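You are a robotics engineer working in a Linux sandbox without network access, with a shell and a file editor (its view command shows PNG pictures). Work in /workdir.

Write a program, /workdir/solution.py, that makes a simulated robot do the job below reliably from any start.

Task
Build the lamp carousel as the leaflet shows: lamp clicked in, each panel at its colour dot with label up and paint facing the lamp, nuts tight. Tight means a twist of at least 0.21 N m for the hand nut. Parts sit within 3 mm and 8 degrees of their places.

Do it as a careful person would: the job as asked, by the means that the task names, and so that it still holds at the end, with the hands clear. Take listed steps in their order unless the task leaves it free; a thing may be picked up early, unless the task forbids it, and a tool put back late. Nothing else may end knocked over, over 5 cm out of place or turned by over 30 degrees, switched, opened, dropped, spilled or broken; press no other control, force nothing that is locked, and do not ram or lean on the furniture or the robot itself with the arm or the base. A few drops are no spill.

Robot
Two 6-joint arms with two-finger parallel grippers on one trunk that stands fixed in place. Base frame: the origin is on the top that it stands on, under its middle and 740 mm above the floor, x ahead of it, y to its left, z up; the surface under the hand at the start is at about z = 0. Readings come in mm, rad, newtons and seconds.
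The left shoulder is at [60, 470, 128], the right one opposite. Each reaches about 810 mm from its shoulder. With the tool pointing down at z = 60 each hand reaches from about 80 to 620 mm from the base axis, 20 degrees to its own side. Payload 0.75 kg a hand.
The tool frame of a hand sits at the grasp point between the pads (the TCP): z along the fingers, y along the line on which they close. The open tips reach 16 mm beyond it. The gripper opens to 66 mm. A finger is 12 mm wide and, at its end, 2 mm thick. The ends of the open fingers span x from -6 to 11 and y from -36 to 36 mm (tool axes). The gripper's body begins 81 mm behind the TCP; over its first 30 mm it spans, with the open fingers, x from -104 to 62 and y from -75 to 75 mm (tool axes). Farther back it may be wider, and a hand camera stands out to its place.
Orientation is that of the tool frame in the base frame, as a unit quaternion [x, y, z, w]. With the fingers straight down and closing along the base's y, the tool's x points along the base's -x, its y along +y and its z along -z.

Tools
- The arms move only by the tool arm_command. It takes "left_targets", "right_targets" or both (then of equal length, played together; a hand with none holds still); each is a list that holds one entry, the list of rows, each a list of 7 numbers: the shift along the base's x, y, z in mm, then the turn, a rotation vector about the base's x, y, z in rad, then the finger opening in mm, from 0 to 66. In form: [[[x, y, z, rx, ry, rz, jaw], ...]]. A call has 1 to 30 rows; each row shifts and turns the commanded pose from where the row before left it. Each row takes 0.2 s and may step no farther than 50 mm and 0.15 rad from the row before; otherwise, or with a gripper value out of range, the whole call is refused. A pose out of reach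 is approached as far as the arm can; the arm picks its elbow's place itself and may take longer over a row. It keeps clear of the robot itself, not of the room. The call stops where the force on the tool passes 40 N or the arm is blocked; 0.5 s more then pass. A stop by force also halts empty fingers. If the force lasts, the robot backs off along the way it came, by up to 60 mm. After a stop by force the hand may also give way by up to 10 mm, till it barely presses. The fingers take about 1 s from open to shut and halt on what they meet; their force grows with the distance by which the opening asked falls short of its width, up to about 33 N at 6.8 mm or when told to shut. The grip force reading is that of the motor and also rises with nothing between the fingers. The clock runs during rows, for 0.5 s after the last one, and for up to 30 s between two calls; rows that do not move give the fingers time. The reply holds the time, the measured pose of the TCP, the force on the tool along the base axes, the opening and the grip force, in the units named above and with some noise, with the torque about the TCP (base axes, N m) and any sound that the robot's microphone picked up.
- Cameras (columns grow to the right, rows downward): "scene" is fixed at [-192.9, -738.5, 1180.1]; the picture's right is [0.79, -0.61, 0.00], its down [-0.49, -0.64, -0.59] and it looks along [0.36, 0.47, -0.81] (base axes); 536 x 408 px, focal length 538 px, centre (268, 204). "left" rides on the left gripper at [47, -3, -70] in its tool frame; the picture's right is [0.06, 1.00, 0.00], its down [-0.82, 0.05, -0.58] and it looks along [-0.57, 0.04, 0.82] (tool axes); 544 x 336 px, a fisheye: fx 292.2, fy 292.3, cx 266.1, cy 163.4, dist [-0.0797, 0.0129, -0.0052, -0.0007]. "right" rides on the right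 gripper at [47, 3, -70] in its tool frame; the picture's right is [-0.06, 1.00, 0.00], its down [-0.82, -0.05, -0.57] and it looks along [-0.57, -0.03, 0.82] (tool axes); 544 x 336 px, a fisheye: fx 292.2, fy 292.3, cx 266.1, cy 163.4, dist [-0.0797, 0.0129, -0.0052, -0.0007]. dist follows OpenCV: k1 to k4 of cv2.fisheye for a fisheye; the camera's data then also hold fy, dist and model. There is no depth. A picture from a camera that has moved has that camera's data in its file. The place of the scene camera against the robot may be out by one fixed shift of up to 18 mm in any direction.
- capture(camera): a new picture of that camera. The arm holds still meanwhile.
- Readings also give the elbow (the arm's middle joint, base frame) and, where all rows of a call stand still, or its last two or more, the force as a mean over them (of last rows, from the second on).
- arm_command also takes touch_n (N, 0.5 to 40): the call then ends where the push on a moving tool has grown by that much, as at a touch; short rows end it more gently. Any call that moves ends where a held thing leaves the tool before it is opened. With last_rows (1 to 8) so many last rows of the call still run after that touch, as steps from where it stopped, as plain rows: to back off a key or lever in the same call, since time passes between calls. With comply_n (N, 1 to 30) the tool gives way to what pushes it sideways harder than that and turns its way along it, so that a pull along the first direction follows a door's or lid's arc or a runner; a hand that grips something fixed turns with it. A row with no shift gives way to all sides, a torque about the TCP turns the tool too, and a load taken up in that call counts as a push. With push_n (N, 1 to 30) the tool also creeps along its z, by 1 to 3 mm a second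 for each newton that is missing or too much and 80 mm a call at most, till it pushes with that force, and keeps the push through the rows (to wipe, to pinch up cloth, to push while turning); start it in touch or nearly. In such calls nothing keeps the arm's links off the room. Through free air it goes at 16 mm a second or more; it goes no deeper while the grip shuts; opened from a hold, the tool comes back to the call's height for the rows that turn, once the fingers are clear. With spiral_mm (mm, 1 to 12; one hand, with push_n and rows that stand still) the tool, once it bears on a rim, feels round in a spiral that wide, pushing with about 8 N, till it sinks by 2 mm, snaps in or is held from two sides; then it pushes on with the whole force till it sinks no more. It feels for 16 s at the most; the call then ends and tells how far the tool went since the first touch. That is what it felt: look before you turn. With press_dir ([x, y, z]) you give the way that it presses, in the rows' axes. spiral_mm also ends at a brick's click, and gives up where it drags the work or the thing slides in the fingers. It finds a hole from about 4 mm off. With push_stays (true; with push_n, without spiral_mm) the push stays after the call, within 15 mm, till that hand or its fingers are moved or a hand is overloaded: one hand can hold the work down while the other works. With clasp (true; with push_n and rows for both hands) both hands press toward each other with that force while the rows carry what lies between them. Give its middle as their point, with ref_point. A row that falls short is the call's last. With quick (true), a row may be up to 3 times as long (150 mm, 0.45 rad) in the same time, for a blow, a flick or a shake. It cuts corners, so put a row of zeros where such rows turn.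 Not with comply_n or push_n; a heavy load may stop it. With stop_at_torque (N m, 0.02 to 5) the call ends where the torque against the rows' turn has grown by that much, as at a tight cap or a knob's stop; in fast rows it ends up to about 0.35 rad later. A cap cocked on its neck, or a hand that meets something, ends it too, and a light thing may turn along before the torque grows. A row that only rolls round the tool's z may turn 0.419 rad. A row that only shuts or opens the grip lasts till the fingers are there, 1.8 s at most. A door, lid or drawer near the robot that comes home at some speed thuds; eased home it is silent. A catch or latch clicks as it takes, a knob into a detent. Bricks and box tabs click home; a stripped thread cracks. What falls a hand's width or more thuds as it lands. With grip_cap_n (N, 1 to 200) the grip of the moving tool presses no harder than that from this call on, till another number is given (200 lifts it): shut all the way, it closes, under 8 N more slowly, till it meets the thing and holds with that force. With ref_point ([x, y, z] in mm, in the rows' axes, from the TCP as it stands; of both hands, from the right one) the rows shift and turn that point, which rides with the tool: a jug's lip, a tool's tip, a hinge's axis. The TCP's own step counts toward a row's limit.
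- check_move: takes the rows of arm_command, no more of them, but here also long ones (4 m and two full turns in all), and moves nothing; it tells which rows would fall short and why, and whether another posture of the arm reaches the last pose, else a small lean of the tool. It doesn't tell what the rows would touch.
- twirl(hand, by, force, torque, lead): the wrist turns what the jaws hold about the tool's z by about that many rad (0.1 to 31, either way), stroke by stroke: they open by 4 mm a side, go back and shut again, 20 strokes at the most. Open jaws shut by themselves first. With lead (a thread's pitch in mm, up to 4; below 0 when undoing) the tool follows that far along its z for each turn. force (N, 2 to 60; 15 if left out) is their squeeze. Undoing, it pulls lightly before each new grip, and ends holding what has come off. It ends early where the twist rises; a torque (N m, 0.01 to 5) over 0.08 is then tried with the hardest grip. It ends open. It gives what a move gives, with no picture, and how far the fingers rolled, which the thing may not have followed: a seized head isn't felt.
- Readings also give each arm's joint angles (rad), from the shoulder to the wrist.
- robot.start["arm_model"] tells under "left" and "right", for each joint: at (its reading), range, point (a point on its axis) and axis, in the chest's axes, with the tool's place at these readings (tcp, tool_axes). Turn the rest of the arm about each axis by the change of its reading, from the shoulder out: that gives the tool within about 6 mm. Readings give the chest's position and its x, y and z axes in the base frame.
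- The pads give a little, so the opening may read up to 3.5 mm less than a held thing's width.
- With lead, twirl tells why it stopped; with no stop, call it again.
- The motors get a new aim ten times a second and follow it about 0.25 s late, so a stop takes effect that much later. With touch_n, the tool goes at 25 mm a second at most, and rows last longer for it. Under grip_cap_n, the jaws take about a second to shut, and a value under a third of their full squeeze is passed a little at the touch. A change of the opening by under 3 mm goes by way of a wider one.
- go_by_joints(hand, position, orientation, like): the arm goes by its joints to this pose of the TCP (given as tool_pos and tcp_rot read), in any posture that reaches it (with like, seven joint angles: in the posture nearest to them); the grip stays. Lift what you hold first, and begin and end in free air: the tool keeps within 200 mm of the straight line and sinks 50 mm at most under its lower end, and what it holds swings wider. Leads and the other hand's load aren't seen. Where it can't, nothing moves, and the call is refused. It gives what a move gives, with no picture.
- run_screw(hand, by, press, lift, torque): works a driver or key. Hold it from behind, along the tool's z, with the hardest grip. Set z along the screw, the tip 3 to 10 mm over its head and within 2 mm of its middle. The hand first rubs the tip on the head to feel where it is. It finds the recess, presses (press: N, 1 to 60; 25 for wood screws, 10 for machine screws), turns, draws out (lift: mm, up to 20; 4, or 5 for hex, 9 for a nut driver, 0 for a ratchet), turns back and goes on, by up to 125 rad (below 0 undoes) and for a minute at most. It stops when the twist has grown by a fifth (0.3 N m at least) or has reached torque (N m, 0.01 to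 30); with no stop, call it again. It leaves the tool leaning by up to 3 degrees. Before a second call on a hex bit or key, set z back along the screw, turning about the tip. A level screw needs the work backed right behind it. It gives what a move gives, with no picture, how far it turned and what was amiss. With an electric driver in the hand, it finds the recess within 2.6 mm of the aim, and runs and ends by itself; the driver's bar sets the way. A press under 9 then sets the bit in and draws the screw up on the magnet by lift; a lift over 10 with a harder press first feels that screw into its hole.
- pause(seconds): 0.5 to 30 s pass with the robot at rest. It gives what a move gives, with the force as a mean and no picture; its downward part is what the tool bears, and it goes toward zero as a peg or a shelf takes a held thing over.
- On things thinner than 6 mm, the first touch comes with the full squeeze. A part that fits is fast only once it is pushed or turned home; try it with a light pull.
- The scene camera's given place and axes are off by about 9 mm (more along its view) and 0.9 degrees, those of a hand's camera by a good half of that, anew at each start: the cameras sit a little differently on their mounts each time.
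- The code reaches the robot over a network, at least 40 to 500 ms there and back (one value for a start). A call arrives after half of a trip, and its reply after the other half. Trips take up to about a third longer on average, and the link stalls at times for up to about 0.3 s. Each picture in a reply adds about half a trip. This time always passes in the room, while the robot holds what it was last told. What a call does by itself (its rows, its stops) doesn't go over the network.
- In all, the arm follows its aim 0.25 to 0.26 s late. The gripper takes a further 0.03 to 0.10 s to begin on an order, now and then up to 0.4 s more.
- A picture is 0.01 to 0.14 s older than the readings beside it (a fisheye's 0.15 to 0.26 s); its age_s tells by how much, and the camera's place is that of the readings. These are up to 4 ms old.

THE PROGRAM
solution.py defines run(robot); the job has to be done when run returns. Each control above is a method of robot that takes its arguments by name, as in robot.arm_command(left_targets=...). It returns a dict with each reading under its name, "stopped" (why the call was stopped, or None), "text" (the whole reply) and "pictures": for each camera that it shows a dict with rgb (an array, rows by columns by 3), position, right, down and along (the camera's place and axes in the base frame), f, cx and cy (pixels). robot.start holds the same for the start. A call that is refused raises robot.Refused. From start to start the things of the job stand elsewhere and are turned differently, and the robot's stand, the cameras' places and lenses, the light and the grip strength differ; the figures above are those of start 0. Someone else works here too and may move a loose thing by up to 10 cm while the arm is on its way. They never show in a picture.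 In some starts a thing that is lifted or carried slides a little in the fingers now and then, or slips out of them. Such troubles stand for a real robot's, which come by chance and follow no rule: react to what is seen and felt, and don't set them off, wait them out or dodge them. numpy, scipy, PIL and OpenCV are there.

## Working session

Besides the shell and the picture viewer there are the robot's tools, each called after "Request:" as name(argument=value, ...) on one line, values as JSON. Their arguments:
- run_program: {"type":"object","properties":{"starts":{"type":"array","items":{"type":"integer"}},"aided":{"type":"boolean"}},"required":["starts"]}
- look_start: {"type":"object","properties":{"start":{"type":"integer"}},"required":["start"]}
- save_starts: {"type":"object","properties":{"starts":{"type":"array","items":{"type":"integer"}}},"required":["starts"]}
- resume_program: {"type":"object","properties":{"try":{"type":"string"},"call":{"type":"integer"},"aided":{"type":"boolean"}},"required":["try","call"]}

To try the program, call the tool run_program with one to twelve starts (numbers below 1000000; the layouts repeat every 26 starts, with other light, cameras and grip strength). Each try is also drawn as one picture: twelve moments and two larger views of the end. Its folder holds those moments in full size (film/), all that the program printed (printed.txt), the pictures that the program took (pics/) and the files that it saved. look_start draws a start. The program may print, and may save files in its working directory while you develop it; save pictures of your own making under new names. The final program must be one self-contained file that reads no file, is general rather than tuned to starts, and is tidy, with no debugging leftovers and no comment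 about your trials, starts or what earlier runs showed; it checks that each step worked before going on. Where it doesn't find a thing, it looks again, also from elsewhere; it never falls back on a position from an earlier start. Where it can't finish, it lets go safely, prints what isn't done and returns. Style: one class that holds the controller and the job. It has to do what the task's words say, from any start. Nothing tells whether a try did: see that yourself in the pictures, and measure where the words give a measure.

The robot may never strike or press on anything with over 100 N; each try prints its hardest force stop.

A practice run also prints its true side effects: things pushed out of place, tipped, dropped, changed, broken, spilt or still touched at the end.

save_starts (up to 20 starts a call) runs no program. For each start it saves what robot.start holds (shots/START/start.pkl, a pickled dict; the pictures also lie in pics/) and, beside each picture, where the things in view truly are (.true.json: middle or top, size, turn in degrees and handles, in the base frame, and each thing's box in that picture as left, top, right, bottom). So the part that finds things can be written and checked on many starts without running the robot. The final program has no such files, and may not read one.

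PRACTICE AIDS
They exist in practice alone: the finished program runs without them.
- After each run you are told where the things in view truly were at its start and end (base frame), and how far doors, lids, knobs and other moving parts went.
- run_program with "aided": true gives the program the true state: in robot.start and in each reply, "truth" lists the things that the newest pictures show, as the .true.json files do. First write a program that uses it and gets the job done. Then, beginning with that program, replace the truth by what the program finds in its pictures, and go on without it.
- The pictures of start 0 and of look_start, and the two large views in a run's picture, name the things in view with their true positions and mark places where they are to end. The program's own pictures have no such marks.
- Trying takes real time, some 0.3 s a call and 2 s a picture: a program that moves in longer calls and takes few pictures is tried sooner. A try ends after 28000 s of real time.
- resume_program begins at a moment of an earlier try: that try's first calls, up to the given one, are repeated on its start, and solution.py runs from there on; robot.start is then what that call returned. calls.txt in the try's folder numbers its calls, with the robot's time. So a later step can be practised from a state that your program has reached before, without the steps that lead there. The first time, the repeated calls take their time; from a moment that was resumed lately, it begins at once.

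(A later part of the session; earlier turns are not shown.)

```bash
cd /workdir && cp -r src bak/src_14 && cat src/a_geom.py && cat src/b_vision.py
```

```text
"""Builds the lamp carousel with both arms, guided by the two hand cameras.

Every thing, each hand and each camera has a pose in one tree, and one Kalman filter holds the errors of all of them
together with the errors of the arms. Pictures correct the filter by matching the edges of known shapes. Lengths are
in mm, angles in rad, and a pose is a 4 x 4 matrix.
"""
from contextlib import suppress
from functools import lru_cache
from itertools import product
from types import SimpleNamespace as Record

import cv2
import numpy as np
from scipy.optimize import linear_sum_assignment
from scipy.spatial.transform import Rotation

X, Y, Z = np.eye(3)
DEG = np.pi / 180


# ---------------------------------------------------------------- poses

def pose(rotation=np.eye(3), place=(0, 0, 0)):
    rotation, place = np.asarray(rotation), np.asarray(place)
    out = np.zeros(np.broadcast_shapes(rotation.shape[:-2], place.shape[:-1]) + (4, 4))
    out[..., :3, :3], out[..., :3, 3], out[..., 3, 3] = rotation, place, 1
    return out


def shift(*place):
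    return pose(place=np.stack(np.broadcast_arrays(*place), -1))


def spin(axis, angle):
    out = np.zeros(np.shape(angle) + (4, 4)) + np.eye(4)
    i, j = (axis + 1) % 3, (axis + 2) % 3
    out[..., i, i] = out[..., j, j] = np.cos(angle)
    out[..., j, i], out[..., i, j] = np.sin(angle), -np.sin(angle)
    return out


def inverse(frame):
    back = np.swapaxes(frame[..., :3, :3], -1, -2)
    return pose(back, -(back @ frame[..., :3, 3:])[..., 0])


def apply(frame, points):
    return np.asarray(points) @ np.swapaxes(frame[..., :3, :3], -1, -2) + (
        frame[..., None, :3, 3] if np.ndim(points) > 1 else frame[..., :3, 3])


def from_twist(twist):
    return pose(Rotation.from_rotvec(twist[3:]).as_matrix(), twist[:3])


def to_twist(frame):
    return np.r_[frame[:3, 3], Rotation.from_matrix(frame[:3, :3]).as_rotvec()]


def adjoint(frame):
    """Carries a twist from the axes of a frame to those of its parent."""
    turn = frame[:3, :3]
    return np.block([[turn, np.cross(frame[:3, 3], turn.T).T], [np.zeros((3, 3)), turn]])


def spread(*sigmas):
    return np.diag(np.square(sigmas))


def length(vectors):
    return np.sqrt(np.einsum("...i,...i", vectors, vectors))


def unit(vectors):
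    return vectors / np.maximum(length(vectors), 1e-9)[..., None]


def heading(vector):
    return np.arctan2(vector[..., 1], vector[..., 0])


def wrapped(angle, period=2 * np.pi):
    return (angle + period / 2) % period - period / 2


def pointing(yaw, lean):
    """A tool that points down, leaning out towards yaw, with its camera on the side that it leans from."""
    return spin(2, yaw) @ spin(1, np.pi - lean)


# ---------------------------------------------------------------- the arms

SHOULDER = {"left": np.array([60, 470, 128.]), "right": np.array([60, -470, 128.])}
UPPER_ARM, FOREARM, WRIST_TO_TOOL = np.array([59.55, 0, 300]), np.array([0, 0, 300.]), 199.7
JOINT_AXES = (2, 1, 1, 2, 1, 2)
JOINT_LOW = np.array([-2.9, -1.75, 0.3, -2.95, 0.3, -2.95])
JOINT_HIGH = np.array([2.9, 1.17, 2.95, 2.95, 2.13, 2.95])
# The errors of an arm: its stand, joint zeros, two links, and a rest that changes with the posture.
STAND, ZEROS, LINK2, LINK3, DRIFT = slice(0, 6), slice(6, 12), slice(12, 15), slice(15, 18), slice(18, 24)
ARM_SIGMA = np.repeat([3.2, 0.004, 0.005, 0.031, 2.0, 1.0, 0.7, 0.003], 3)
MOUNT_SIGMA = (3, 3, 5.5, 0.006, 0.006, 0.006)
MASSES = {3: 0.88, 4: 0.96, 7: 0.5}
SOFTNESS = np.array([0, 24, 24, 84, 54, 0]) * 1e-6
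FRICTION = np.array([4.9, 4.0, 4.4, 0.9, 1.2, 4.8]) * 1e-3
LOAD_FRICTION = np.array([0, 11, 7.6, 32, 11, 0]) * 1e-6


def chain(side, joints, errors=np.zeros(24)):
    """The frames of an arm: its stand, its six joints and its tool."""
    angles = joints + errors[ZEROS]
    links = {2: UPPER_ARM + errors[LINK2], 3: FOREARM + errors[LINK3]}
    frames = [pose(place=SHOULDER[side]) @ from_twist(errors[STAND])]
    for k, axis in enumerate(JOINT_AXES):
        joint = spin(axis, angles[..., k])
        joint[..., :3, 3] = links.get(k, 0)
        frames.append(frames[-1] @ joint)
    return frames + [frames[-1] @ (shift(0, 0, WRIST_TO_TOOL) @ from_twist(errors[DRIFT]))]


def joint_twists(frames):
    return np.array([np.r_[np.cross(f[:3, 3], f[:3, a]), f[:3, a]] for f, a in zip(frames[1:], JOINT_AXES)]).T


def solve_joints(side, tool):
    """The joint angles for a tool pose, and how much farther the arm could stretch."""
    wrist = tool[..., :3, 3] - WRIST_TO_TOOL * tool[..., :3, 2] - SHOULDER[side]
    upper, fore, knee = length(UPPER_ARM), length(FOREARM), np.arctan2(UPPER_ARM[0], UPPER_ARM[2])
    span, swing = length(wrist), heading(wrist)
    bend = np.arccos(np.clip((span ** 2 - upper ** 2 - fore ** 2) / (2 * upper * fore), -1, 1))
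    lift = np.arctan2(length(wrist[..., :2]), wrist[..., 2]) - np.arctan2(fore * np.sin(bend), upper + fore * np.cos(bend))
    rest = spin(1, -lift - bend) @ spin(2, -swing) @ tool
    joints = (swing, lift - knee, bend + knee, heading(rest[..., :3, 2]), np.arccos(np.clip(rest[..., 2, 2], -1, 1)),
              np.arctan2(rest[..., 2, 1], -rest[..., 2, 0]))
    return np.stack(joints, -1), upper + fore - span


def within_reach(side, tool):
    """A tool pose, drawn back to the shoulder if the arm would have to stretch fully for it."""
    outward = unit(tool[:3, 3] - WRIST_TO_TOOL * tool[:3, 2] - SHOULDER[side])
    return pose(place=outward * min(0, solve_joints(side, tool)[1] - 2)) @ tool


def trailing(side, joints):
    """How far the command has to lead each joint against the arm's weight, and by how much more against its friction."""
    frames, load = chain(side, joints), np.zeros(np.shape(joints))
    for k, axis in enumerate(JOINT_AXES):
        for link, mass in MASSES.items():
            lever = frames[link][..., :3, 3] - frames[k + 1][..., :3, 3]
            load[..., k] += (link > k + 1) * mass * (np.cross(lever, Z) * frames[k + 1][..., :3, axis]).sum(-1)
    return SOFTNESS * load, FRICTION + LOAD_FRICTION * abs(load)


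# ---------------------------------------------------------------- solids

def box(x, y, z):
    """A box between the given limits along each axis."""
    limits = np.array([x, y, z], float)
    return Record(frame=pose(place=limits.mean(1)), half=abs(np.diff(limits)[:, 0]) / 2, round=False)


def drum(radius, bottom, top):
    return Record(frame=shift(0, 0, (bottom + top) / 2), half=np.array([radius, radius, (top - bottom) / 2]), round=True)


def placed(frame, solids):
    return [Record(frame=frame @ solid.frame, half=solid.half, round=solid.round) for solid in solids]


def copies(frames, solid):
    return [placed(frame, [solid])[0] for frame in frames]


def distance_to(solid, points):
    near = abs((points - solid.frame[:3, 3]) @ solid.frame[:3, :3])
    if solid.round:
        near[:, 0], near[:, 1] = np.hypot(near[:, 0], near[:, 1]), -1e3
    near -= solid.half
    return length(np.maximum(near, 0)) + np.minimum(near.max(1), 0)


def clearance(centres, radii, solids, enough=30):
    """For each set of balls, the least gap to the solids and to the table."""
    points = centres.reshape(-1, 3)
    reach = np.broadcast_to(radii, centres.shape[:-1]).ravel()
    gaps = np.minimum(points[:, 2] - reach, enough)
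    low, high = (points - (reach + enough)[:, None]).T.copy(), (points + (reach + enough)[:, None]).T.copy()
    for solid in solids:
        middle, size = solid.frame[:3, 3], abs(solid.frame[:3, :3]) @ solid.half
        near = np.flatnonzero(low[2] < middle[2] + size[2])
        for k in (1, 0):
            near = near[(low[k, near] < middle[k] + size[k]) & (high[k, near] > middle[k] - size[k])]
        gaps[near] = np.minimum(gaps[near], distance_to(solid, points[near]) - reach[near])
    return gaps.reshape(centres.shape[:-1]).min(-1)


def sight(eye, points, solids, grow=0.0):
    """How far the eye sees towards each point before a solid is in the way."""
    out, ways = np.full(len(points), np.inf), unit(points - eye).T
    for solid in solids:
        start, rays = (eye - solid.frame[:3, 3]) @ solid.frame[:3, :3], solid.frame[:3, :3].T @ ways + 1e-9
        half = solid.half + grow
        middle, depth = -start[:, None] / rays, abs(half[:, None] / rays)
        enter, leave = (middle - depth).max(0), (middle + depth).min(0)
        if solid.round:
            a, b = rays[0] ** 2 + rays[1] ** 2, start[:2] @ rays[:2]
            root = np.sqrt(np.maximum(b * b - a * (start[:2] @ start[:2] - half[0] ** 2), 0))
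            enter, leave = np.maximum(enter, (-b - root) / a), np.minimum(leave, (-b + root) / a)
        out = np.where((enter < leave) & (leave > 0) & (enter < out), enter, out)
    return out


def hidden(eye, points, solids, grow=0.0):
    return sight(eye, points, solids, grow) < length(points - eye) - 0.8 - 2 * max(grow, 0)


def balls(solids, largest=18):
    """Rows of x, y, z and radius that fill the solids."""
    out = []
    for solid in solids:
        radius = min(solid.half.min(), solid.half[0] if solid.round and solid.half[0] < solid.half[2] else largest)
        room = solid.half - radius
        steps = [np.linspace(-r, r, 1 + int(np.ceil(2 * r / max(radius, 9)))) for r in room]
        points = np.array(list(product(*steps)))
        if solid.round:
            points[:, :2] *= np.minimum(1, room[0] / np.maximum(length(points[:, :2]), 1e-9))[:, None]
        out.append(np.c_[apply(solid.frame, points), np.full(len(points), radius)])
    return np.vstack(out)


def surface_points(solids, rng, count=60):
    """Points on the skin of some solids, the normals there, and a third as many points a little way off."""
    def gap(points):
        return np.min([distance_to(solid, points) for solid in solids], 0)

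    filling = balls(solids)
    cloud = rng.uniform((filling[:, :3] - filling[:, 3:]).min(0) - 14, (filling[:, :3] + filling[:, 3:]).max(0) + 14, (40000, 3))
    skin = cloud[abs(gap(cloud) + 0.6) < 0.6][:count]
    normals = unit(np.stack([gap(skin + 0.1 * axis) - gap(skin - 0.1 * axis) for axis in np.eye(3)], 1))
    return skin, normals, cloud[gap(cloud) > 9][:count // 3]


def climb(score, frames, pivots, rng):
    """Nudges many poses towards a higher score, keeping ever fewer. Returns the best three that lie apart."""
    scores = score(frames)
    for step, keep in zip(np.geomspace(25, 3, 60), np.geomspace(400, 20, 60).astype(int)):
        order = np.argsort(-scores)[:800]
        places = frames[order, :3, 3]
        crowd = np.tril(length(places[:, None] - places) < 20, -1).sum(1)
        frames = frames[order[np.argsort(0.004 * crowd - scores[order])[:keep]]]
        nudges = rng.normal(size=(keep * 6, 6)) * rng.uniform(0, 1, (keep * 6, 6)) ** 2 * step * np.repeat([1, 1.2 / length(pivots).max()], 3)
        nudges[::6], about = 0, pose(place=rng.choice(pivots, keep * 6))
        tries = np.repeat(frames, 6, 0) @ about @ pose(Rotation.from_rotvec(nudges[:, 3:]).as_matrix(), nudges[:, :3]) @ inverse(about)
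        scores = score(tries).reshape(keep, 6)
        frames, scores = tries[6 * np.arange(keep) + scores.argmax(1)], scores.max(1)
    frames = frames[np.argsort(-scores)]
    return frames[~np.tril(length(frames[:, None, :3, 3] - frames[:, :3, 3]) < 12, -1).any(1)][:3]


def hand_solids(opening):
    """The body of a gripper, in its tool frame."""
    wide = opening / 2 + 45
    return [box((-36, 34), (-wide, wide), (-84, -43)), box((-35, 35), (-80, 80), (-113, -79)),
            box((30, 66), (-22, 22), (-100, -60)), box((-117, -30), (-40, 40), (-157, -80)), drum(42, -245, -105)]


def finger_solids(opening):
    return [box((-2 - 0.37 * up, 8 + 0.25 * up), (side * opening / 2, side * (opening / 2 + 2 + 0.44 * up)), (16 - up, 31 - up))
            for side in (-1, 1) for up in (15, 30, 45, 60)]


def finger_balls(opening):
    """Points on the outside of the two wedge-shaped fingers."""
    out = []
    for side, up in product((-1, 1), (0, 5, 10, 16, 23, 31, 40, 50)):
        xs = np.linspace(-2 - 0.37 * up, 8 + 0.25 * up, 3 + up // 14)
        ys = np.linspace(0.1 * up, 2 + 0.44 * up, 2 + up // 20)
        out += [(x, side * (opening / 2 + y), 16 - up, 0) for x, y in product(xs, ys)]
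    return np.array(out)


def hand_gaps(tools, opening, solids, fingers=True):
    """The least gap between a hand at each of these poses and the solids, with no table."""
    own, aloft = np.vstack([balls(hand_solids(opening))] + [finger_balls(opening)] * fingers), shift(0, 0, 1000)
    return clearance(apply(aloft @ tools, own[:, :3]), own[:, 3], placed(aloft, solids))


# ---------------------------------------------------------------- pictures

# A cue is a mix of red, green and blue that is higher on a thing than beside it. An edge names two, and either may show.
CUES = {"light": lambda r, g, b: (r + g + b) / 3, "dark": lambda r, g, b: -(r + g + b) / 3, "warm": lambda r, g, b: 0.7 * (r - b),
        "blue": lambda r, g, b: b - (r + g) / 2, "red": lambda r, g, b: 0.7 * (r - g), "not mat": lambda r, g, b: r - 2 * g + b,
        "glassy": lambda r, g, b: -6 * np.hypot(r - g + 25, b - g - 22), "vivid": lambda *rgb: np.ptp(rgb, 0),
        "dull": lambda *rgb: -np.ptp(rgb, 0)}
EITHER = ("light", "dark")
# A tint is a colour against the mat's, in logarithms: lightness, red against green, blue against green.
MAT, GREY = np.array([136., 168., 146.]), np.array([0.18, 0.11])
TINTS = {"mat": ((-0.5, 0.15), (-0.05, 0.06), (-0.04, 0.03)), "black": ((-3, -0.45), (0.08, 0.25), (0.02, 0.18)),
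         "white": ((-0.05, 1), (0.14, 0.3), (0, 0.16)), "glassy": ((-0.35, -0.08), (-0.08, 0.06), (0.07, 0.16)),
         "amber": ((-0.9, -0.2), (0.15, 0.6), (-0.9, -0.22)), "blue": ((-1.1, -0.35), (-0.4, -0.1), (0.45, 0.8)),
         "red": ((-0.6, 0), (0.8, 1.5), (0, 0.25)), "pale": ((-0.45, 1), (0.09, 0.32), (-0.03, 0.2))}
HUES = {"yellow": -78, "blue": 117, "orange": -44, "green": -147, "purple": 60, "red": -4}


def edge_points(points, along, outward, cue):
    """Rows of a point, the way of its edge, the way off the thing, and two cues."""
    cues = [list(CUES).index(name) for name in ((cue, cue) if isinstance(cue, str) else cue)]
    return np.hstack([np.broadcast_to(part, (len(points), np.shape(part)[-1])) for part in (points, along, outward, cues)])


def line(start, end, outward, cue, count, trim=0.06):
    start, way = np.array(start, float), np.subtract(end, start)
    return edge_points(start + np.linspace(trim, 1 - trim, count)[:, None] * way, unit(way), np.array(outward), cue)


def rim(radius, height, cue, count, centre=(0, 0)):
    """A level circle with the thing inside it, or with a negative radius the edge of a hole."""
    outward = spin(2, np.arange(count) * 2 * np.pi / count)[:, :3, 0]
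    return edge_points(np.r_[centre, height] + radius * outward, np.cross(Z, outward), outward, cue)


def facing(edges, eye):
    """Which of the edges have their outward side turned to the eye."""
    return ((eye - edges[:, :3]) * edges[:, 6:9]).sum(1) > 0


def flanks(eye, radius, bottom, top, cue, count):
    """The two sides of an upright cylinder's outline."""
    if length(eye[:2]) < 1.05 * radius:
        return np.zeros((0, 11))
    turn = np.arccos(radius / length(eye[:2]))
    ways = [spin(2, heading(eye) + side * turn)[:3, 0] for side in (-1, 1)]
    return np.vstack([line(radius * way + bottom * Z, radius * way + top * Z, way, cue, count) for way in ways])


def end_arc(eye, radius, height, up, cue, count):
    """The part of a cylinder's top (up = 1) or bottom (up = -1) rim that belongs to its outline."""
    edges = rim(radius, height, cue, count)
    edges = edges[facing(edges, eye) != (up * (eye[2] - height) > 0)]
    edges[:, 6:9] += up * Z
    return edges


def drum_outline(eye, radius, bottom, top, cue, around, along):
    return np.vstack([flanks(eye, radius, bottom, top, cue, along), end_arc(eye, radius, top, 1, cue, around),
                      end_arc(eye, radius, bottom, -1, cue, around)])


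def box_outline(eye, solid, cue, spacing, creases=False):
    local, axes, out = apply(inverse(solid.frame), eye), np.eye(3), []
    for k, a, b in product(range(3), (-1, 1), (-1, 1)):
        i, j = (k + 1) % 3, (k + 2) % 3
        if 0 < int(a * local[i] > solid.half[i]) + (b * local[j] > solid.half[j]) < 2 + creases:
            outward, along = a * axes[i] + b * axes[j], axes[k] * solid.half[k]
            middle, count = outward * solid.half, int(2 * solid.half[k] / spacing) + 2
            out.append(line(middle - along, middle + along, outward, cue, count, 0.6 / count))
    return moved(solid.frame, np.vstack(out + [np.zeros((0, 11))]))


def moved(frame, edges):
    turn = frame[:3, :3].T
    return np.hstack([apply(frame, edges[:, :3]), edges[:, 3:6] @ turn, edges[:, 6:9] @ turn, edges[:, 9:]])


def project(lens, points):
    """Pixels of points that are given in a fisheye camera's frame."""
    aside = np.maximum(np.hypot(points[..., 0], points[..., 1]), 1e-9)
    angle = np.arctan2(aside, points[..., 2])
    scale = angle * np.polyval([*lens["dist"][::-1], 1], np.minimum(angle, 1.3) ** 2) / aside
    return points[..., :2] * scale[..., None] * (lens["f"], lens["fy"]) + (lens["cx"], lens["cy"])


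def pixel_rays(lens, pixels):
    aside = (pixels - (lens["cx"], lens["cy"])) / (lens["f"], lens["fy"]) + 1e-9
    angle = length(aside)
    for _ in range(3):
        angle = length(aside) / np.polyval([*lens["dist"][::-1], 1], angle ** 2)
    return np.c_[unit(aside) * np.sin(angle)[:, None], np.cos(angle)]


def mat_colour(rgb, otherwise):
    red, green, blue = rgb.transpose(2, 0, 1).astype(float)
    mat = rgb[(green > 1.12 * red) & (green < 1.45 * red) & (green > 1.02 * blue) & (green < 1.35 * blue) & (green > 80)]
    return np.median(mat, 0) if len(mat) > 4000 else otherwise


def tints_of(rgb):
    red, green, blue = (np.log((rgb[..., k] / float(MAT[k]) + 0.08) / 1.08) for k in range(3))
    return np.array([(red + green + blue) / 3, red - green, blue - green])


def likeness(tints, name):
    return np.exp(-sum(((tint - np.clip(tint, *limits)) / soft) ** 2 for tint, limits, soft in zip(tints, TINTS[name], (0.1, 0.04, 0.03))))


def paint_likeness(tints, name):
    colour = np.stack(tints[1:], -1) - GREY
    miss = wrapped(heading(colour) - HUES.get(name.split()[0], 0) * DEG)
    return np.exp(-(miss / 0.4) ** 4) * np.clip((length(colour) - 0.25) / 0.12, 0, 1)


def develop(picture, mat):
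    """A picture, balanced on the mat's colour, and the part of it that is of use."""
    rgb = cv2.GaussianBlur((picture["rgb"] * MAT / mat).astype(np.float32), (0, 0), 0.6)
    rows, columns = np.indices(rgb.shape[:2])
    free = np.hypot(columns - picture["cx"], rows - picture["cy"]) < 278
    free[:3] = free[-3:] = free[:, :3] = free[:, -3:] = False
    return Record(lens=picture, rgb=rgb, free=free)


def sample(image, pixels):
    return cv2.remap(image, pixels.astype(np.float32), None, cv2.INTER_LINEAR, borderMode=cv2.BORDER_REPLICATE)


def gradient(plane, blur):
    soft = cv2.GaussianBlur(plane, (0, 0), blur) * (blur / 50)
    return np.dstack([cv2.Sobel(soft, -1, 1, 0), cv2.Sobel(soft, -1, 0, 1)]).view(np.complex64)[..., 0]


def in_view(shot, pixels):
    column, row = (np.clip(pixels[..., k] + 0.5, 0, size - 1).astype(int) for k, size in enumerate(shot.free.shape[::-1]))
    return shot.free[row, column]


def edge_geometry(shot, edges, frame):
    """The pixels of edge points, their outward normals there, and how the pixels move with a twist of the thing."""
    points = apply(frame, edges[:, :3])
    pixels = project(shot.lens, points)
    slope = np.stack([(project(shot.lens, points + 0.05 * axis) - pixels) / 0.05 for axis in frame[:3, :3].T], -1)
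    along = unit((slope @ edges[:, 3:6, None])[..., 0])
    normals = along[:, ::-1] * (1, -1)
    normals *= np.where(((slope @ edges[:, 6:9, None])[..., 0] * normals).sum(1) < 0, -1, 1)[:, None]
    return pixels, normals, np.concatenate([slope, np.cross(edges[:, None, :3], slope)], 2)


def edge_offsets(shot, edges, pixels, normals, reach):
    """How far along its normal the best edge lies from each point, and how strong it is."""
    steps = np.arange(-reach - 1, reach + 1.1, 0.5)
    spots = pixels[:, None] + steps[:, None] * normals[:, None]
    colours = sum(sample(shot.rgb, spots + aside * normals[:, None, ::-1] * (1, -1)) for aside in (-1, 0, 1)) / 3
    profiles, each = np.array([cue(*cv2.split(colours)) for cue in CUES.values()]), np.arange(len(edges))
    profiles = profiles[edges[:, 9:].T.astype(int), each]
    fall, steps = (profiles[..., :-2] - profiles[..., 2:]).max(0), steps[1:-1]
    peaks = (fall[:, 1:-1] >= fall[:, 2:]) & (fall[:, 1:-1] > fall[:, :-2])
    worth = peaks * np.sqrt(np.maximum(fall[:, 1:-1], 0)) * np.exp(-0.5 * (steps[1:-1] / reach) ** 2)
    best = worth.argmax(1) + 1
    before, peak, after = (fall[each, best + k] for k in (-1, 0, 1))
    offsets = steps[best] + np.clip(0.25 * (before - after) / np.minimum(before - 2 * peak + after, -1e-6), -0.5, 0.5)
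    return offsets, np.clip((peak - 2.5) / 5, 0, 1) * (worth.max(1) > 0)


def rough_matches(shot, edges, frame, prior, rng):
    """A few likely twists of a thing, found by trying many that the prior allows."""
    edges = edges[np.unique(np.linspace(0, len(edges) - 1, 130).astype(int))]
    pixels, normals, slope = edge_geometry(shot, edges, frame)
    root = np.linalg.cholesky(prior)
    slope = (slope @ root).reshape(-1, 6)
    metric = slope.T @ slope / len(edges)
    scatter = np.sqrt(np.trace(metric))
    if scatter < 1:
        return [np.zeros(6)]
    height, width = shot.free.shape
    used, cues = np.unique(edges[:, 9:].T.astype(int), return_inverse=True)
    planes = [list(CUES.values())[cue](*cv2.split(shot.rgb)) for cue in used]
    gradients = {blur: np.array([gradient(plane, blur) for plane in planes]) for blur in (2.2, 1.0)}
    inward = -(normals[:, 0] - 1j * normals[:, 1]).astype(np.complex64)
    tries = rng.normal(size=(int(np.clip(25 * scatter ** 2, 400, 5000)), 6)) * 1.3
    stages = ((2.2, 3.0), (2.2, 2.0), (2.2, 1.2), (1.0, 0.8), (1.0, 0.5), (1.0, 0))
    for blur, step in stages[0 if scatter > 4 else 2:]:
        column, row = (np.clip(pixels[:, k] + 0.5 + tries @ slope[k::2].T, 0, size - 1).astype(int) for k, size in enumerate((width, height)))
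        answer = np.maximum(*[(gradients[blur][cue, row, column] * inward).real for cue in cues.reshape(2, -1)])
        score = 60 * (answer / (1 + abs(answer)) * shot.free[row, column]).mean(1) - 0.5 * (tries ** 2).sum(1)
        tries, kept = tries[np.argsort(-score)], []
        while len(tries) and len(kept) < (12 if step > 1 else 4):
            kept.append(tries[0])
            apart = tries - tries[0]
            tries = tries[(apart @ metric * apart).sum(1) > max(step, 1.3) ** 2]
        if step:
            jitter = np.linalg.cholesky(np.linalg.inv(metric / step ** 2 + 3 * np.eye(6)))
            tries = np.vstack([kept, np.repeat(kept, 600 // len(kept), 0) + rng.normal(size=(600 // len(kept) * len(kept), 6)) @ jitter.T * 0.7])
    return [root @ twist for twist in kept[:3]]


def edge_news(slope, normals, weight, offsets):
    """What offsets of edge points tell about a twist. Blur and light shift whole outlines, which is allowed for."""
    angle = heading(normals)
    bias = np.c_[1.5 + 0 * angle, 0.25 * np.stack([wave(k * angle) for wave in (np.cos, np.sin) for k in (1, 2)], 1)]
    both = np.c_[(normals[:, None] @ slope)[:, 0], offsets, bias]
    sums = both.T @ (both * weight[:, None]) * min(1, 6 / np.sqrt(len(both))) / 0.35 ** 2
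    taken = np.linalg.solve(sums[7:, 7:] + np.eye(5), sums[7:, :7])
    sums = sums[:7, :7] - sums[:7, 7:] @ taken
    return sums[:6, :6], sums[:6, 6], both[:, :7] - bias @ taken


def fine_match(shot, edges, frame, prior, twist, reaches):
    """The twist that lays the edges best on the picture, what the picture says about it, and the share that fits."""
    belief = np.linalg.inv(prior)
    for reach in reaches:
        pixels, normals, slope = edge_geometry(shot, edges, frame @ from_twist(twist))
        offsets, strength = edge_offsets(shot, edges, pixels, normals, reach)
        strength, miss = strength * in_view(shot, pixels), offsets
        for _ in range(3):
            news, pull, rest = edge_news(slope, normals, strength / (1 + (miss / (0.4 * reach)) ** 2) ** 2, offsets)
            step = np.linalg.solve(news + belief, pull - belief @ twist)
            miss = rest @ np.r_[-step, 1]
        twist = twist + step
    fits, surprise = strength * np.exp(-(miss / 1.1) ** 4), twist @ belief @ twist
    return Record(twist=twist, news=news, fits=fits, share=fits.mean(), surprise=surprise, score=60 * fits.mean() - 0.5 * surprise)
```

```bash
cd /workdir && cat src/c_parts.py
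```

```text
# ---------------------------------------------------------------- the parts
# A part's frame lies at the middle of its underside. The base's x points to the yellow dot, a panel's x out of its back.

PLATE, HUB_TOP, SOCKET_TOP, HOLDER_TOP, RING_TOP, ROD_TOP = 16.0, 24.0, 30.0, 32.0, 144.0, 153.0
ROD_CIRCLE, PAINT_TOP = 93.0, 100.0
SLOTS = {colour: spin(2, k * 60 * DEG) @ shift(78, 0, PLATE) for k, colour in enumerate(HUES)}
RODS = [spin(2, angle * DEG) @ shift(ROD_CIRCLE, 0, 0) for angle in (30, 150, 270)]
DOT = np.array([18., 0, 0])
ALL_TURNS = spin(2, np.arange(24) * 15 * DEG)
SHEET = spin(1, 30 * DEG)
HOLDER = box((-5.45, 5.45), (-28.9, 28.9), (0, HOLDER_TOP - PLATE))
RACK_SLOTS = [shift(x, y, 8) for x, y in product((-38, 38), (62, 0, -62))]
RACK_PEGS = [shift(0, y, 6) for y in (78, 26, -26, -78)]
SOLIDS = {
    "base": [drum(107, 0, PLATE), drum(20, PLATE, HUB_TOP), drum(11.75, PLATE, SOCKET_TOP),
             *copies(SLOTS.values(), HOLDER), *copies(RODS, drum(4, PLATE, ROD_TOP))],
    "leaflet": [box((0, 190), (-212, 212), (0, 3)), *placed(SHEET, [box((-6, 12), (-216, 216), (0, 305))])],
    "panel rack": [box((-57, 57), (-91, 91), (0, 8)), *copies(RACK_SLOTS, HOLDER)],
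    "lamp rack": [box((-25, 25), (-102, 102), (0, 6)), *placed(RACK_PEGS[0], [drum(9, 0, 14)]), *copies(RACK_PEGS[1:], drum(4, 0, 30))],
    "ring stand": [box((-104, 104), (-8, 8), (0, 14)), box((-8, 8), (-104, 104), (0, 14))],
    "lamp": [drum(3, 0, 126), drum(7, 14, 110)],
    "narrow tube": [drum(15, 0, 114)],
    "wide tube": [drum(23.5, 0, 114)],
    "lid": [drum(20, 0, 7), drum(25, 7, 17)],
    "panel": [box((-1.5, 1.5), (-25, 25), (0, 120))],
    "spacer": [drum(7, 0, 122)],
    "ring": copies(spin(2, np.arange(12) * 30 * DEG), box((66, 102), (-20, 20), (0, 6))),
    "nut": [drum(7.3, 0, 5), drum(13, 5, 16)],
}


def base_edges(eye):
    out = [rim(107, PLATE, "not mat", 72), rim(11.75, SOCKET_TOP, "light", 24), rim(-4.1, SOCKET_TOP - 1, "light", 12),
           end_arc(eye, 19.9, HUB_TOP, 1, "dark", 30)]
    for slot in SLOTS.values():
        local = apply(inverse(slot), eye)
        holder = box_outline(local, HOLDER, "dark", 5)
        edges = [holder[holder[:, 2] > 4], rim(8.25, 0, "vivid", 16, DOT[:2])]
        for side in (-1, 1):
            if -side * local[0] > -0.3 * local[2] and abs(local[0]) < 0.9 * local[2]:
                edges.append(line((side * 2.6, -22, 13.9), (side * 2.6, 22, 13.9), side * X, "dark", 8))
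        out.append(moved(slot, np.vstack(edges)))
    return np.vstack(out)


def panel_rack_edges(eye):
    return box_outline(eye, SOLIDS["panel rack"][0], "dark", 5)


def lamp_rack_edges(eye):
    return box_outline(eye, SOLIDS["lamp rack"][0], "dark", 5)


def lamp_edges(eye):
    return np.vstack([flanks(eye, 2.9, 111, 124, "warm", 6), end_arc(eye, 2.3, 125.7, 1, "warm", 10),
                      flanks(eye, 3.8, 2, 13, "warm", 8), end_arc(eye, 2.8, 0, -1, "warm", 12),
                      flanks(eye, 5.6, 28, 92, ("not mat", "light"), 20),
                      drum_outline(eye, 6.8, 93.5, 109.3, EITHER, 14, 5), drum_outline(eye, 6.8, 14.7, 26.5, EITHER, 14, 5)])


def narrow_tube_edges(eye):
    return drum_outline(eye, 14.7, 0, 114, "glassy", 40, 26)


def wide_tube_edges(eye):
    return drum_outline(eye, 23.5, 0, 114, "warm", 48, 26)


def lid_edges(eye):
    face = rim(-15, 0, EITHER, 40) if eye[2] < 0 else end_arc(eye, 4.4, 16, -1, "dark", 16)
    return np.vstack([drum_outline(eye, 24.8, 7.3, 16.8, ("light", "dull"), 60, 3), face])


def panel_edges(eye):
    edges = box_outline(eye, SOLIDS["panel"][0], EITHER, 4, creases=True)
    if eye[0] > -0.2 * length(eye - 60 * Z):
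        return edges
    corners, paint = np.array([(-1.5, -25, 0), (-1.5, 25, 0), (-1.5, 25, PAINT_TOP), (-1.5, -25, PAINT_TOP)]), ("vivid", "dark")
    return np.vstack([edges[edges[:, 2] > PAINT_TOP + 2], *(line(corners[k - 1], corners[k], way, paint, count) for k, way, count in
                                                  zip(range(4), (-Y, -Z, Y, Z), (24, 12, 24, 12)))])


def spacer_edges(eye):
    return drum_outline(eye, 7, 0, 122, "blue", 24, 28)


def ring_edges(eye):
    inner = rim(-66, 6, "red", 60)
    inner[facing(inner, eye), 2] = 0
    return np.vstack([drum_outline(eye, 104, 0, 6, "red", 90, 0), inner, *(rim(-5, 5, "red", 14, rod[:2, 3]) for rod in RODS)])


def nut_edges(eye):
    """The outline of the star-shaped knob, and of its collar when seen from the side."""
    star, out = spin(2, np.arange(16) * np.pi / 8)[:, :3, 0] * np.tile((14, 11.8), 8)[:, None], []
    for start, end in zip(star, np.roll(star, -1, 0)):
        up = -1 if (eye @ unit(start + end) > 13) == (eye[2] > 16) else 1
        level = (10.5 + 5.5 * up) * Z
        out.append(line(start + level, end + level, unit(np.cross(end - start, Z)) + 0.3 * up * Z, "dark", 3, 0.2))
    bearings, elevation = wrapped(heading(star - eye) - heading(-eye)), np.arctan2(abs(eye[2] - 10), length(eye[:2]))
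    if elevation < 75 * DEG:
        out += [line(tip + 5 * Z, tip + 16 * Z, unit(tip), "dark", 6, 0.15) for tip in star[[bearings.argmin(), bearings.argmax()]]]
    if elevation < 35 * DEG:
        out += [flanks(eye, 7.3, 0, 4, "dark", 3), end_arc(eye, 7.3, 0, -1, "dark", 20)]
    return np.vstack(out)


def finger_edges(opening):
    out = []
    for side in (-1, 1):
        back, front, far, side_low, side_high = np.array(
            [(-2, -0.08, 16), (7.8, -0.04, 16), (-20.6, 5.1, -35), (7.8, 1.9, 16), (18.9, 26.3, -40)]) * (1, side, 1) + side * opening / 2 * Y
        out += [line(back, far, -X, "dark", 24), line(back, front, Z, "dark", 8, 0.2), line(side_low, side_high, (1, 0.3 * side, 0.3), "dark", 20)]
    return np.vstack(out)


EDGES = {"base": base_edges, "panel rack": panel_rack_edges, "lamp rack": lamp_rack_edges, "lamp": lamp_edges,
         "narrow tube": narrow_tube_edges, "wide tube": wide_tube_edges, "lid": lid_edges, "panel": panel_edges,
         "spacer": spacer_edges, "ring": ring_edges, "nut": nut_edges}


def clarity(kind, eye):
    """How well a thing's edges can be told from this side. A panel shows best by its paint, and worst edge-on."""
    return np.interp(unit(eye)[0], (-0.25, -0.15, 0.15, 0.3), (1, 0.1, 0.1, 0.4)) if kind == "panel" else 1


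def circles(radii, heights, count=12):
    return np.vstack([rim(radius, height, "light", count)[:, :3] for radius, height in product(radii, heights)])


def lattice(xs, ys, zs):
    return np.array(list(product(xs, ys, zs)), float)


def fringe(x, y, z):
    """Points round a rectangle."""
    return np.vstack([lattice((-x, x), np.linspace(-y, y, 14), [z]), lattice(np.linspace(-x, x, int(14 * x / y)), (-y, y), [z])])


# By what a thing is first found: groups of points that show a tint, and the turns that have to be tried.
MARKS = {
    "base": ([("white", circles((35, 55, 100), [PLATE])), ("mat", circles([118], [0], 36)),
              ("black", np.vstack([apply(slot, lattice([0], (-22, -8, 8, 22), [12])) for slot in SLOTS.values()]))], (0, 60, 4)),
    "leaflet": ([("white", apply(SHEET, np.vstack([lattice([0], np.linspace(-200, 200, 15), [12]), lattice([0], (-202, 202), range(30, 160, 20))]))),
                 ("mat", np.vstack([lattice([-10], np.linspace(-200, 200, 15), [0]), lattice(range(0, 70, 10), (-222, 222), [0])]))], (-40, 40, 2)),
    "panel rack": ([("black", fringe(51, 85, 8)), ("mat", fringe(67, 101, 0))], (0, 180, 3)),
    "lamp rack": ([("black", fringe(19, 96, 6)), ("mat", fringe(35, 112, 0)), ("blue", lattice([0], (-78, -26, 26), (40, 70, 100))),
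                   ("black", lattice((-18, 18), (66, 80, 94), [6])), ("mat", lattice((-15, 0, 15), (-114, -130), [0]))], (0, 360, 3)),
    "ring": ([("red", circles((72, 98), [6], 18)), ("mat", circles([116], [0], 24))], (0, 1, 1)),
    "ring stand": ([(tint, np.vstack(apply(ALL_TURNS[::6], lattice((35, 45, 55), (-aside, aside), [12])))) for tint, aside in (("black", 5), ("mat", 16))], (0, 90, 3)),
    "narrow tube": ([("glassy", circles([9], (12, 40, 72, 104), 6)), ("mat", circles([24], [0]))], (0, 1, 1)),
    "wide tube": ([("amber", circles([16], (12, 40, 72, 104), 6)), ("mat", circles([33], [0]))], (0, 1, 1)),
    "lid": ([("white", circles((12, 20), [16])), ("mat", circles([36], [0]))], (0, 1, 1)),
    "nut": ([("black", circles([8], [12], 8)), ("mat", circles([23], [4]))], (0, 1, 1)),
}
TINT_OF = {"base": "pale", "leaflet": "motley", "panel rack": "black", "lamp rack": "black", "ring stand": "black", "lamp": "pale",
           "narrow tube": "glassy", "wide tube": "amber", "lid": "pale", "panel": "pale", "spacer": "blue", "ring": "red", "nut": "black"}
MIDDLE = {"lamp": 60, "narrow tube": 57, "wide tube": 57, "lid": 12, "panel": 60, "spacer": 61, "ring": 3, "nut": 10.5}
EITHER_WAY_UP, SQUAT = ("narrow tube", "wide tube", "spacer", "ring"), ("lid", "nut")
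ATTITUDES = np.array([spin(2, yaw * DEG) @ spin(1, lean * DEG) for lean in range(0, 181, 45)
                      for yaw in (range(0, 360, 45) if lean % 180 else (0, 15, 30))])
PANEL_CORNERS = np.array([(0, -25, -60), (0, 25, -60), (0, 25, 60), (0, -25, 60)])
PANEL_BORDER = np.vstack([np.linspace(PANEL_CORNERS[k - 1], PANEL_CORNERS[k], count, endpoint=False) for k, count in enumerate((10, 5, 10, 5))])


def flips_about(middle):
    """A part as it is, and turned upside down about this height."""
    return shift(0, 0, middle) @ spin(0, np.array([0, np.pi])) @ shift(0, 0, -middle)


def tumbled(kind, aside, turn):
    """Doubt about a part that may lie in any way."""
    about = adjoint(shift(0, 0, MIDDLE[kind]))
    small = 3 if kind in SQUAT else 1
    return about @ spread(aside, aside, aside, small * turn, small * turn, {"panel": turn, "nut": 0.2, "ring": turn}.get(kind, 1e-4)) @ about.T


ROBOT_SOLIDS = [drum(55, 0, 60), drum(38, 0, 120), *placed(shift(0, 0, 100) @ spin(1, -18 * DEG), [drum(30, 0, 700)]),
                *(solid for place in SHOULDER.values() for solid in placed(shift(*place[:2], 0), [drum(112, 0, 22), drum(76, 0, 190)]))]


# ---------------------------------------------------------------- how the parts are held

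PINCH, HOVER, LOOSELY = np.array([2.0, 0, 10.0]), 45, 6
SHIFTED = spread(5, 5, 0.02, 1e-4, 1e-4, 0.05)
# A panel has play in its slot. It stands upright, or leans to one side until it touches both walls.
STANCES = shift(np.array([0, 0.5, -0.5]), 0, 0) @ spin(1, np.array([0, -4.2, 4.2]) * DEG)
LEANS = np.array([0, 8, 16, 24, 32, 40, 50, -10, -20, -30, -40]) * DEG


def steepness(tools):
    """Above zero where a tool points down enough. High above the table it may lie level."""
    return np.clip((tools[..., 2, 3] - 240) / 100, -0.4, 0.15) - tools[..., 2, 2]


def grips(places, yaws=(0,), leans=LEANS):
    """Tool poses in a part's frame that pinch it at one of these places."""
    return np.array([place @ pointing(yaw, lean) @ pose(place=-PINCH) for place, yaw, lean in product(places, yaws, leans)])


def holding(width, gap, force, options, turns=ALL_TURNS):
    """How wide a part is in the fingers, the gap on each side before they shut, and the turns that leave it alike."""
    return Record(width=width, opening=min(66, width + 2 * gap), force=force, grips=options, turns=turns)


ACROSS = (90 * DEG, -90 * DEG)
HOLDS = {
    "lamp": holding(14, 10, 200, grips([shift(0, 0, 101)])),
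    "narrow tube": holding(30, 10, 20, grips([shift(0, 0, 100)])),
    "wide tube": holding(47, 10, 20, grips([shift(0, 0, 100)])),
    "lid": holding(50, 8, 20, grips([shift(0, 0, 12)])),
    "panel": holding(3, 10, 200, grips([shift(0, y, 108) for y in (0, -10, 10)], ACROSS), ALL_TURNS[:1]),
    "spacer": holding(14, 6, 200, grips([shift(0, 0, 106)])),
    "ring": holding(38, 10, 200, grips(ALL_TURNS @ shift(85, 0, -2), ACROSS, LEANS[[0, 2, 4, 8]]), ALL_TURNS[::8]),
    "nut": holding(26, 9, 200, grips([shift(-1, 0, 11)], leans=np.array([0, 4, 8, 12, 16, 24, 32, 42, -12, -24]) * DEG)),
}


@lru_cache(maxsize=None)
def any_holds(kind):
    """Every way to pinch a part that keeps it clear of the palm. The lamp is only held by its caps."""
    usual, leans = HOLDS[kind], np.arange(-180, 180, 15) * DEG
    heights = {"lamp": (21, 101), "lid": [12], "nut": [11], "ring": [2]}.get(kind, np.linspace(14, 2 * MIDDLE[kind] - 14, 5))
    ways = [(usual.width, grips(shift(0, 0, heights), heading(ALL_TURNS[:, :3, 0]), leans))]
    if kind == "panel":
        by_edges = [grips(shift(0, 0, heights), (roll, roll + np.pi), leans) @ shift(0, 0, 25 * abs(roll)) for roll in (0, -0.17, 0.17, -0.35, 0.35)]
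        ways = [(50, np.vstack(by_edges)), (3, grips(pose(place=lattice([0], (-13, 0, 13), heights)), ACROSS, leans))]
    elif kind == "ring":
        ways = [(usual.width, usual.grips @ shift(0, 0, -4))]
    return [holding(width, 8, usual.force, options[hand_gaps(options, width, SOLIDS[kind], False) > 8]) for width, options in ways]


# A nut runs down its rod by this many rad. The wrist's axis meets the pads at SPINDLE, and the hand sweeps SWEEP round it.
THREAD_START, LEAD, RUN_DOWN, TIGHT = 151.6, 1.25 / (2 * np.pi), 38.0, 0.21
SPINDLE, SWEEP = np.array([1.6, 0, 10.0]), [drum(75, -84, -43), drum(124, -160, -79), drum(42, -245, -105)]


# Ever wider searches for a part in the fingers: the share of its edges that has to fit, and the play allowed.
SLIPS = ((0.45, (3, 0.7, 0.05, 0.01)), (0.5, (4, 0.7, 0.25, 0.01)), (0.6, (4, 3, 0.1, 0.1)), (0.6, (12, 0.7, 0.25, 0.01)))
# Where a part that has caught on its opening is tried next.
FEELERS = np.array([(0, 0), (0, 0), (0, 0), (0.8, 0), (-0.8, 0), (0, 0), (0, 1), (0, -1), (0, 0), (1.5, 1), (-1.5, -1), (1.5, -1), (-1.5, 1)])


def seat_on(parent, local, *gates, lean=np.inf, near=3, slack=0):
    """A place for a part: the heights at which it passes an opening on its way down, and how far the tool may lean.

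    The part may be let go once it is this near. Where a part has fallen, the fingertips may meet the table up to slack
    before they are fully round it.
    """
    return Record(parent=parent, local=local, gates=gates, lean=lean, near=near, slack=slack)


# ---------------------------------------------------------------- the table

CELL = 4.0
TABLE = (250, -70), (370, 560)
ROOM_WALLS = [box((640, 1000), (-900, 900), (0, 200))]
UNSEEN_WALLS = ROOM_WALLS + [box((-150, 640), (-640, 430), (0, 156)), box((470, 640), (-340, 220), (0, 275))]
# Where a hand looks over the table from, round after round: x, y to its own side, turn towards the middle and lean.
OVERLOOKS = (((230, 430, 90, -10), (120, 300, 20, -5), (300, 180, 70, 0), (330, 260, 150, -10)),
             ((400, 400, 40, -5), (60, 230, 80, 0), (180, 130, 10, -5), (260, 420, -40, -10)),
             ((330, 330, 0, -15), (40, 260, 0, 10), (380, 260, 110, -15), (200, 250, 120, -10)))

STANDS_ALONE = ("narrow tube", "wide tube", "lid", "nut")
STEPS = ["lamp", "narrow tube", "wide tube", "lid", "blue panel", "yellow panel", "red panel", "orange panel", "green panel",
         "purple panel", *["spacer"] * 3, "ring", *["nut"] * 3]
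```

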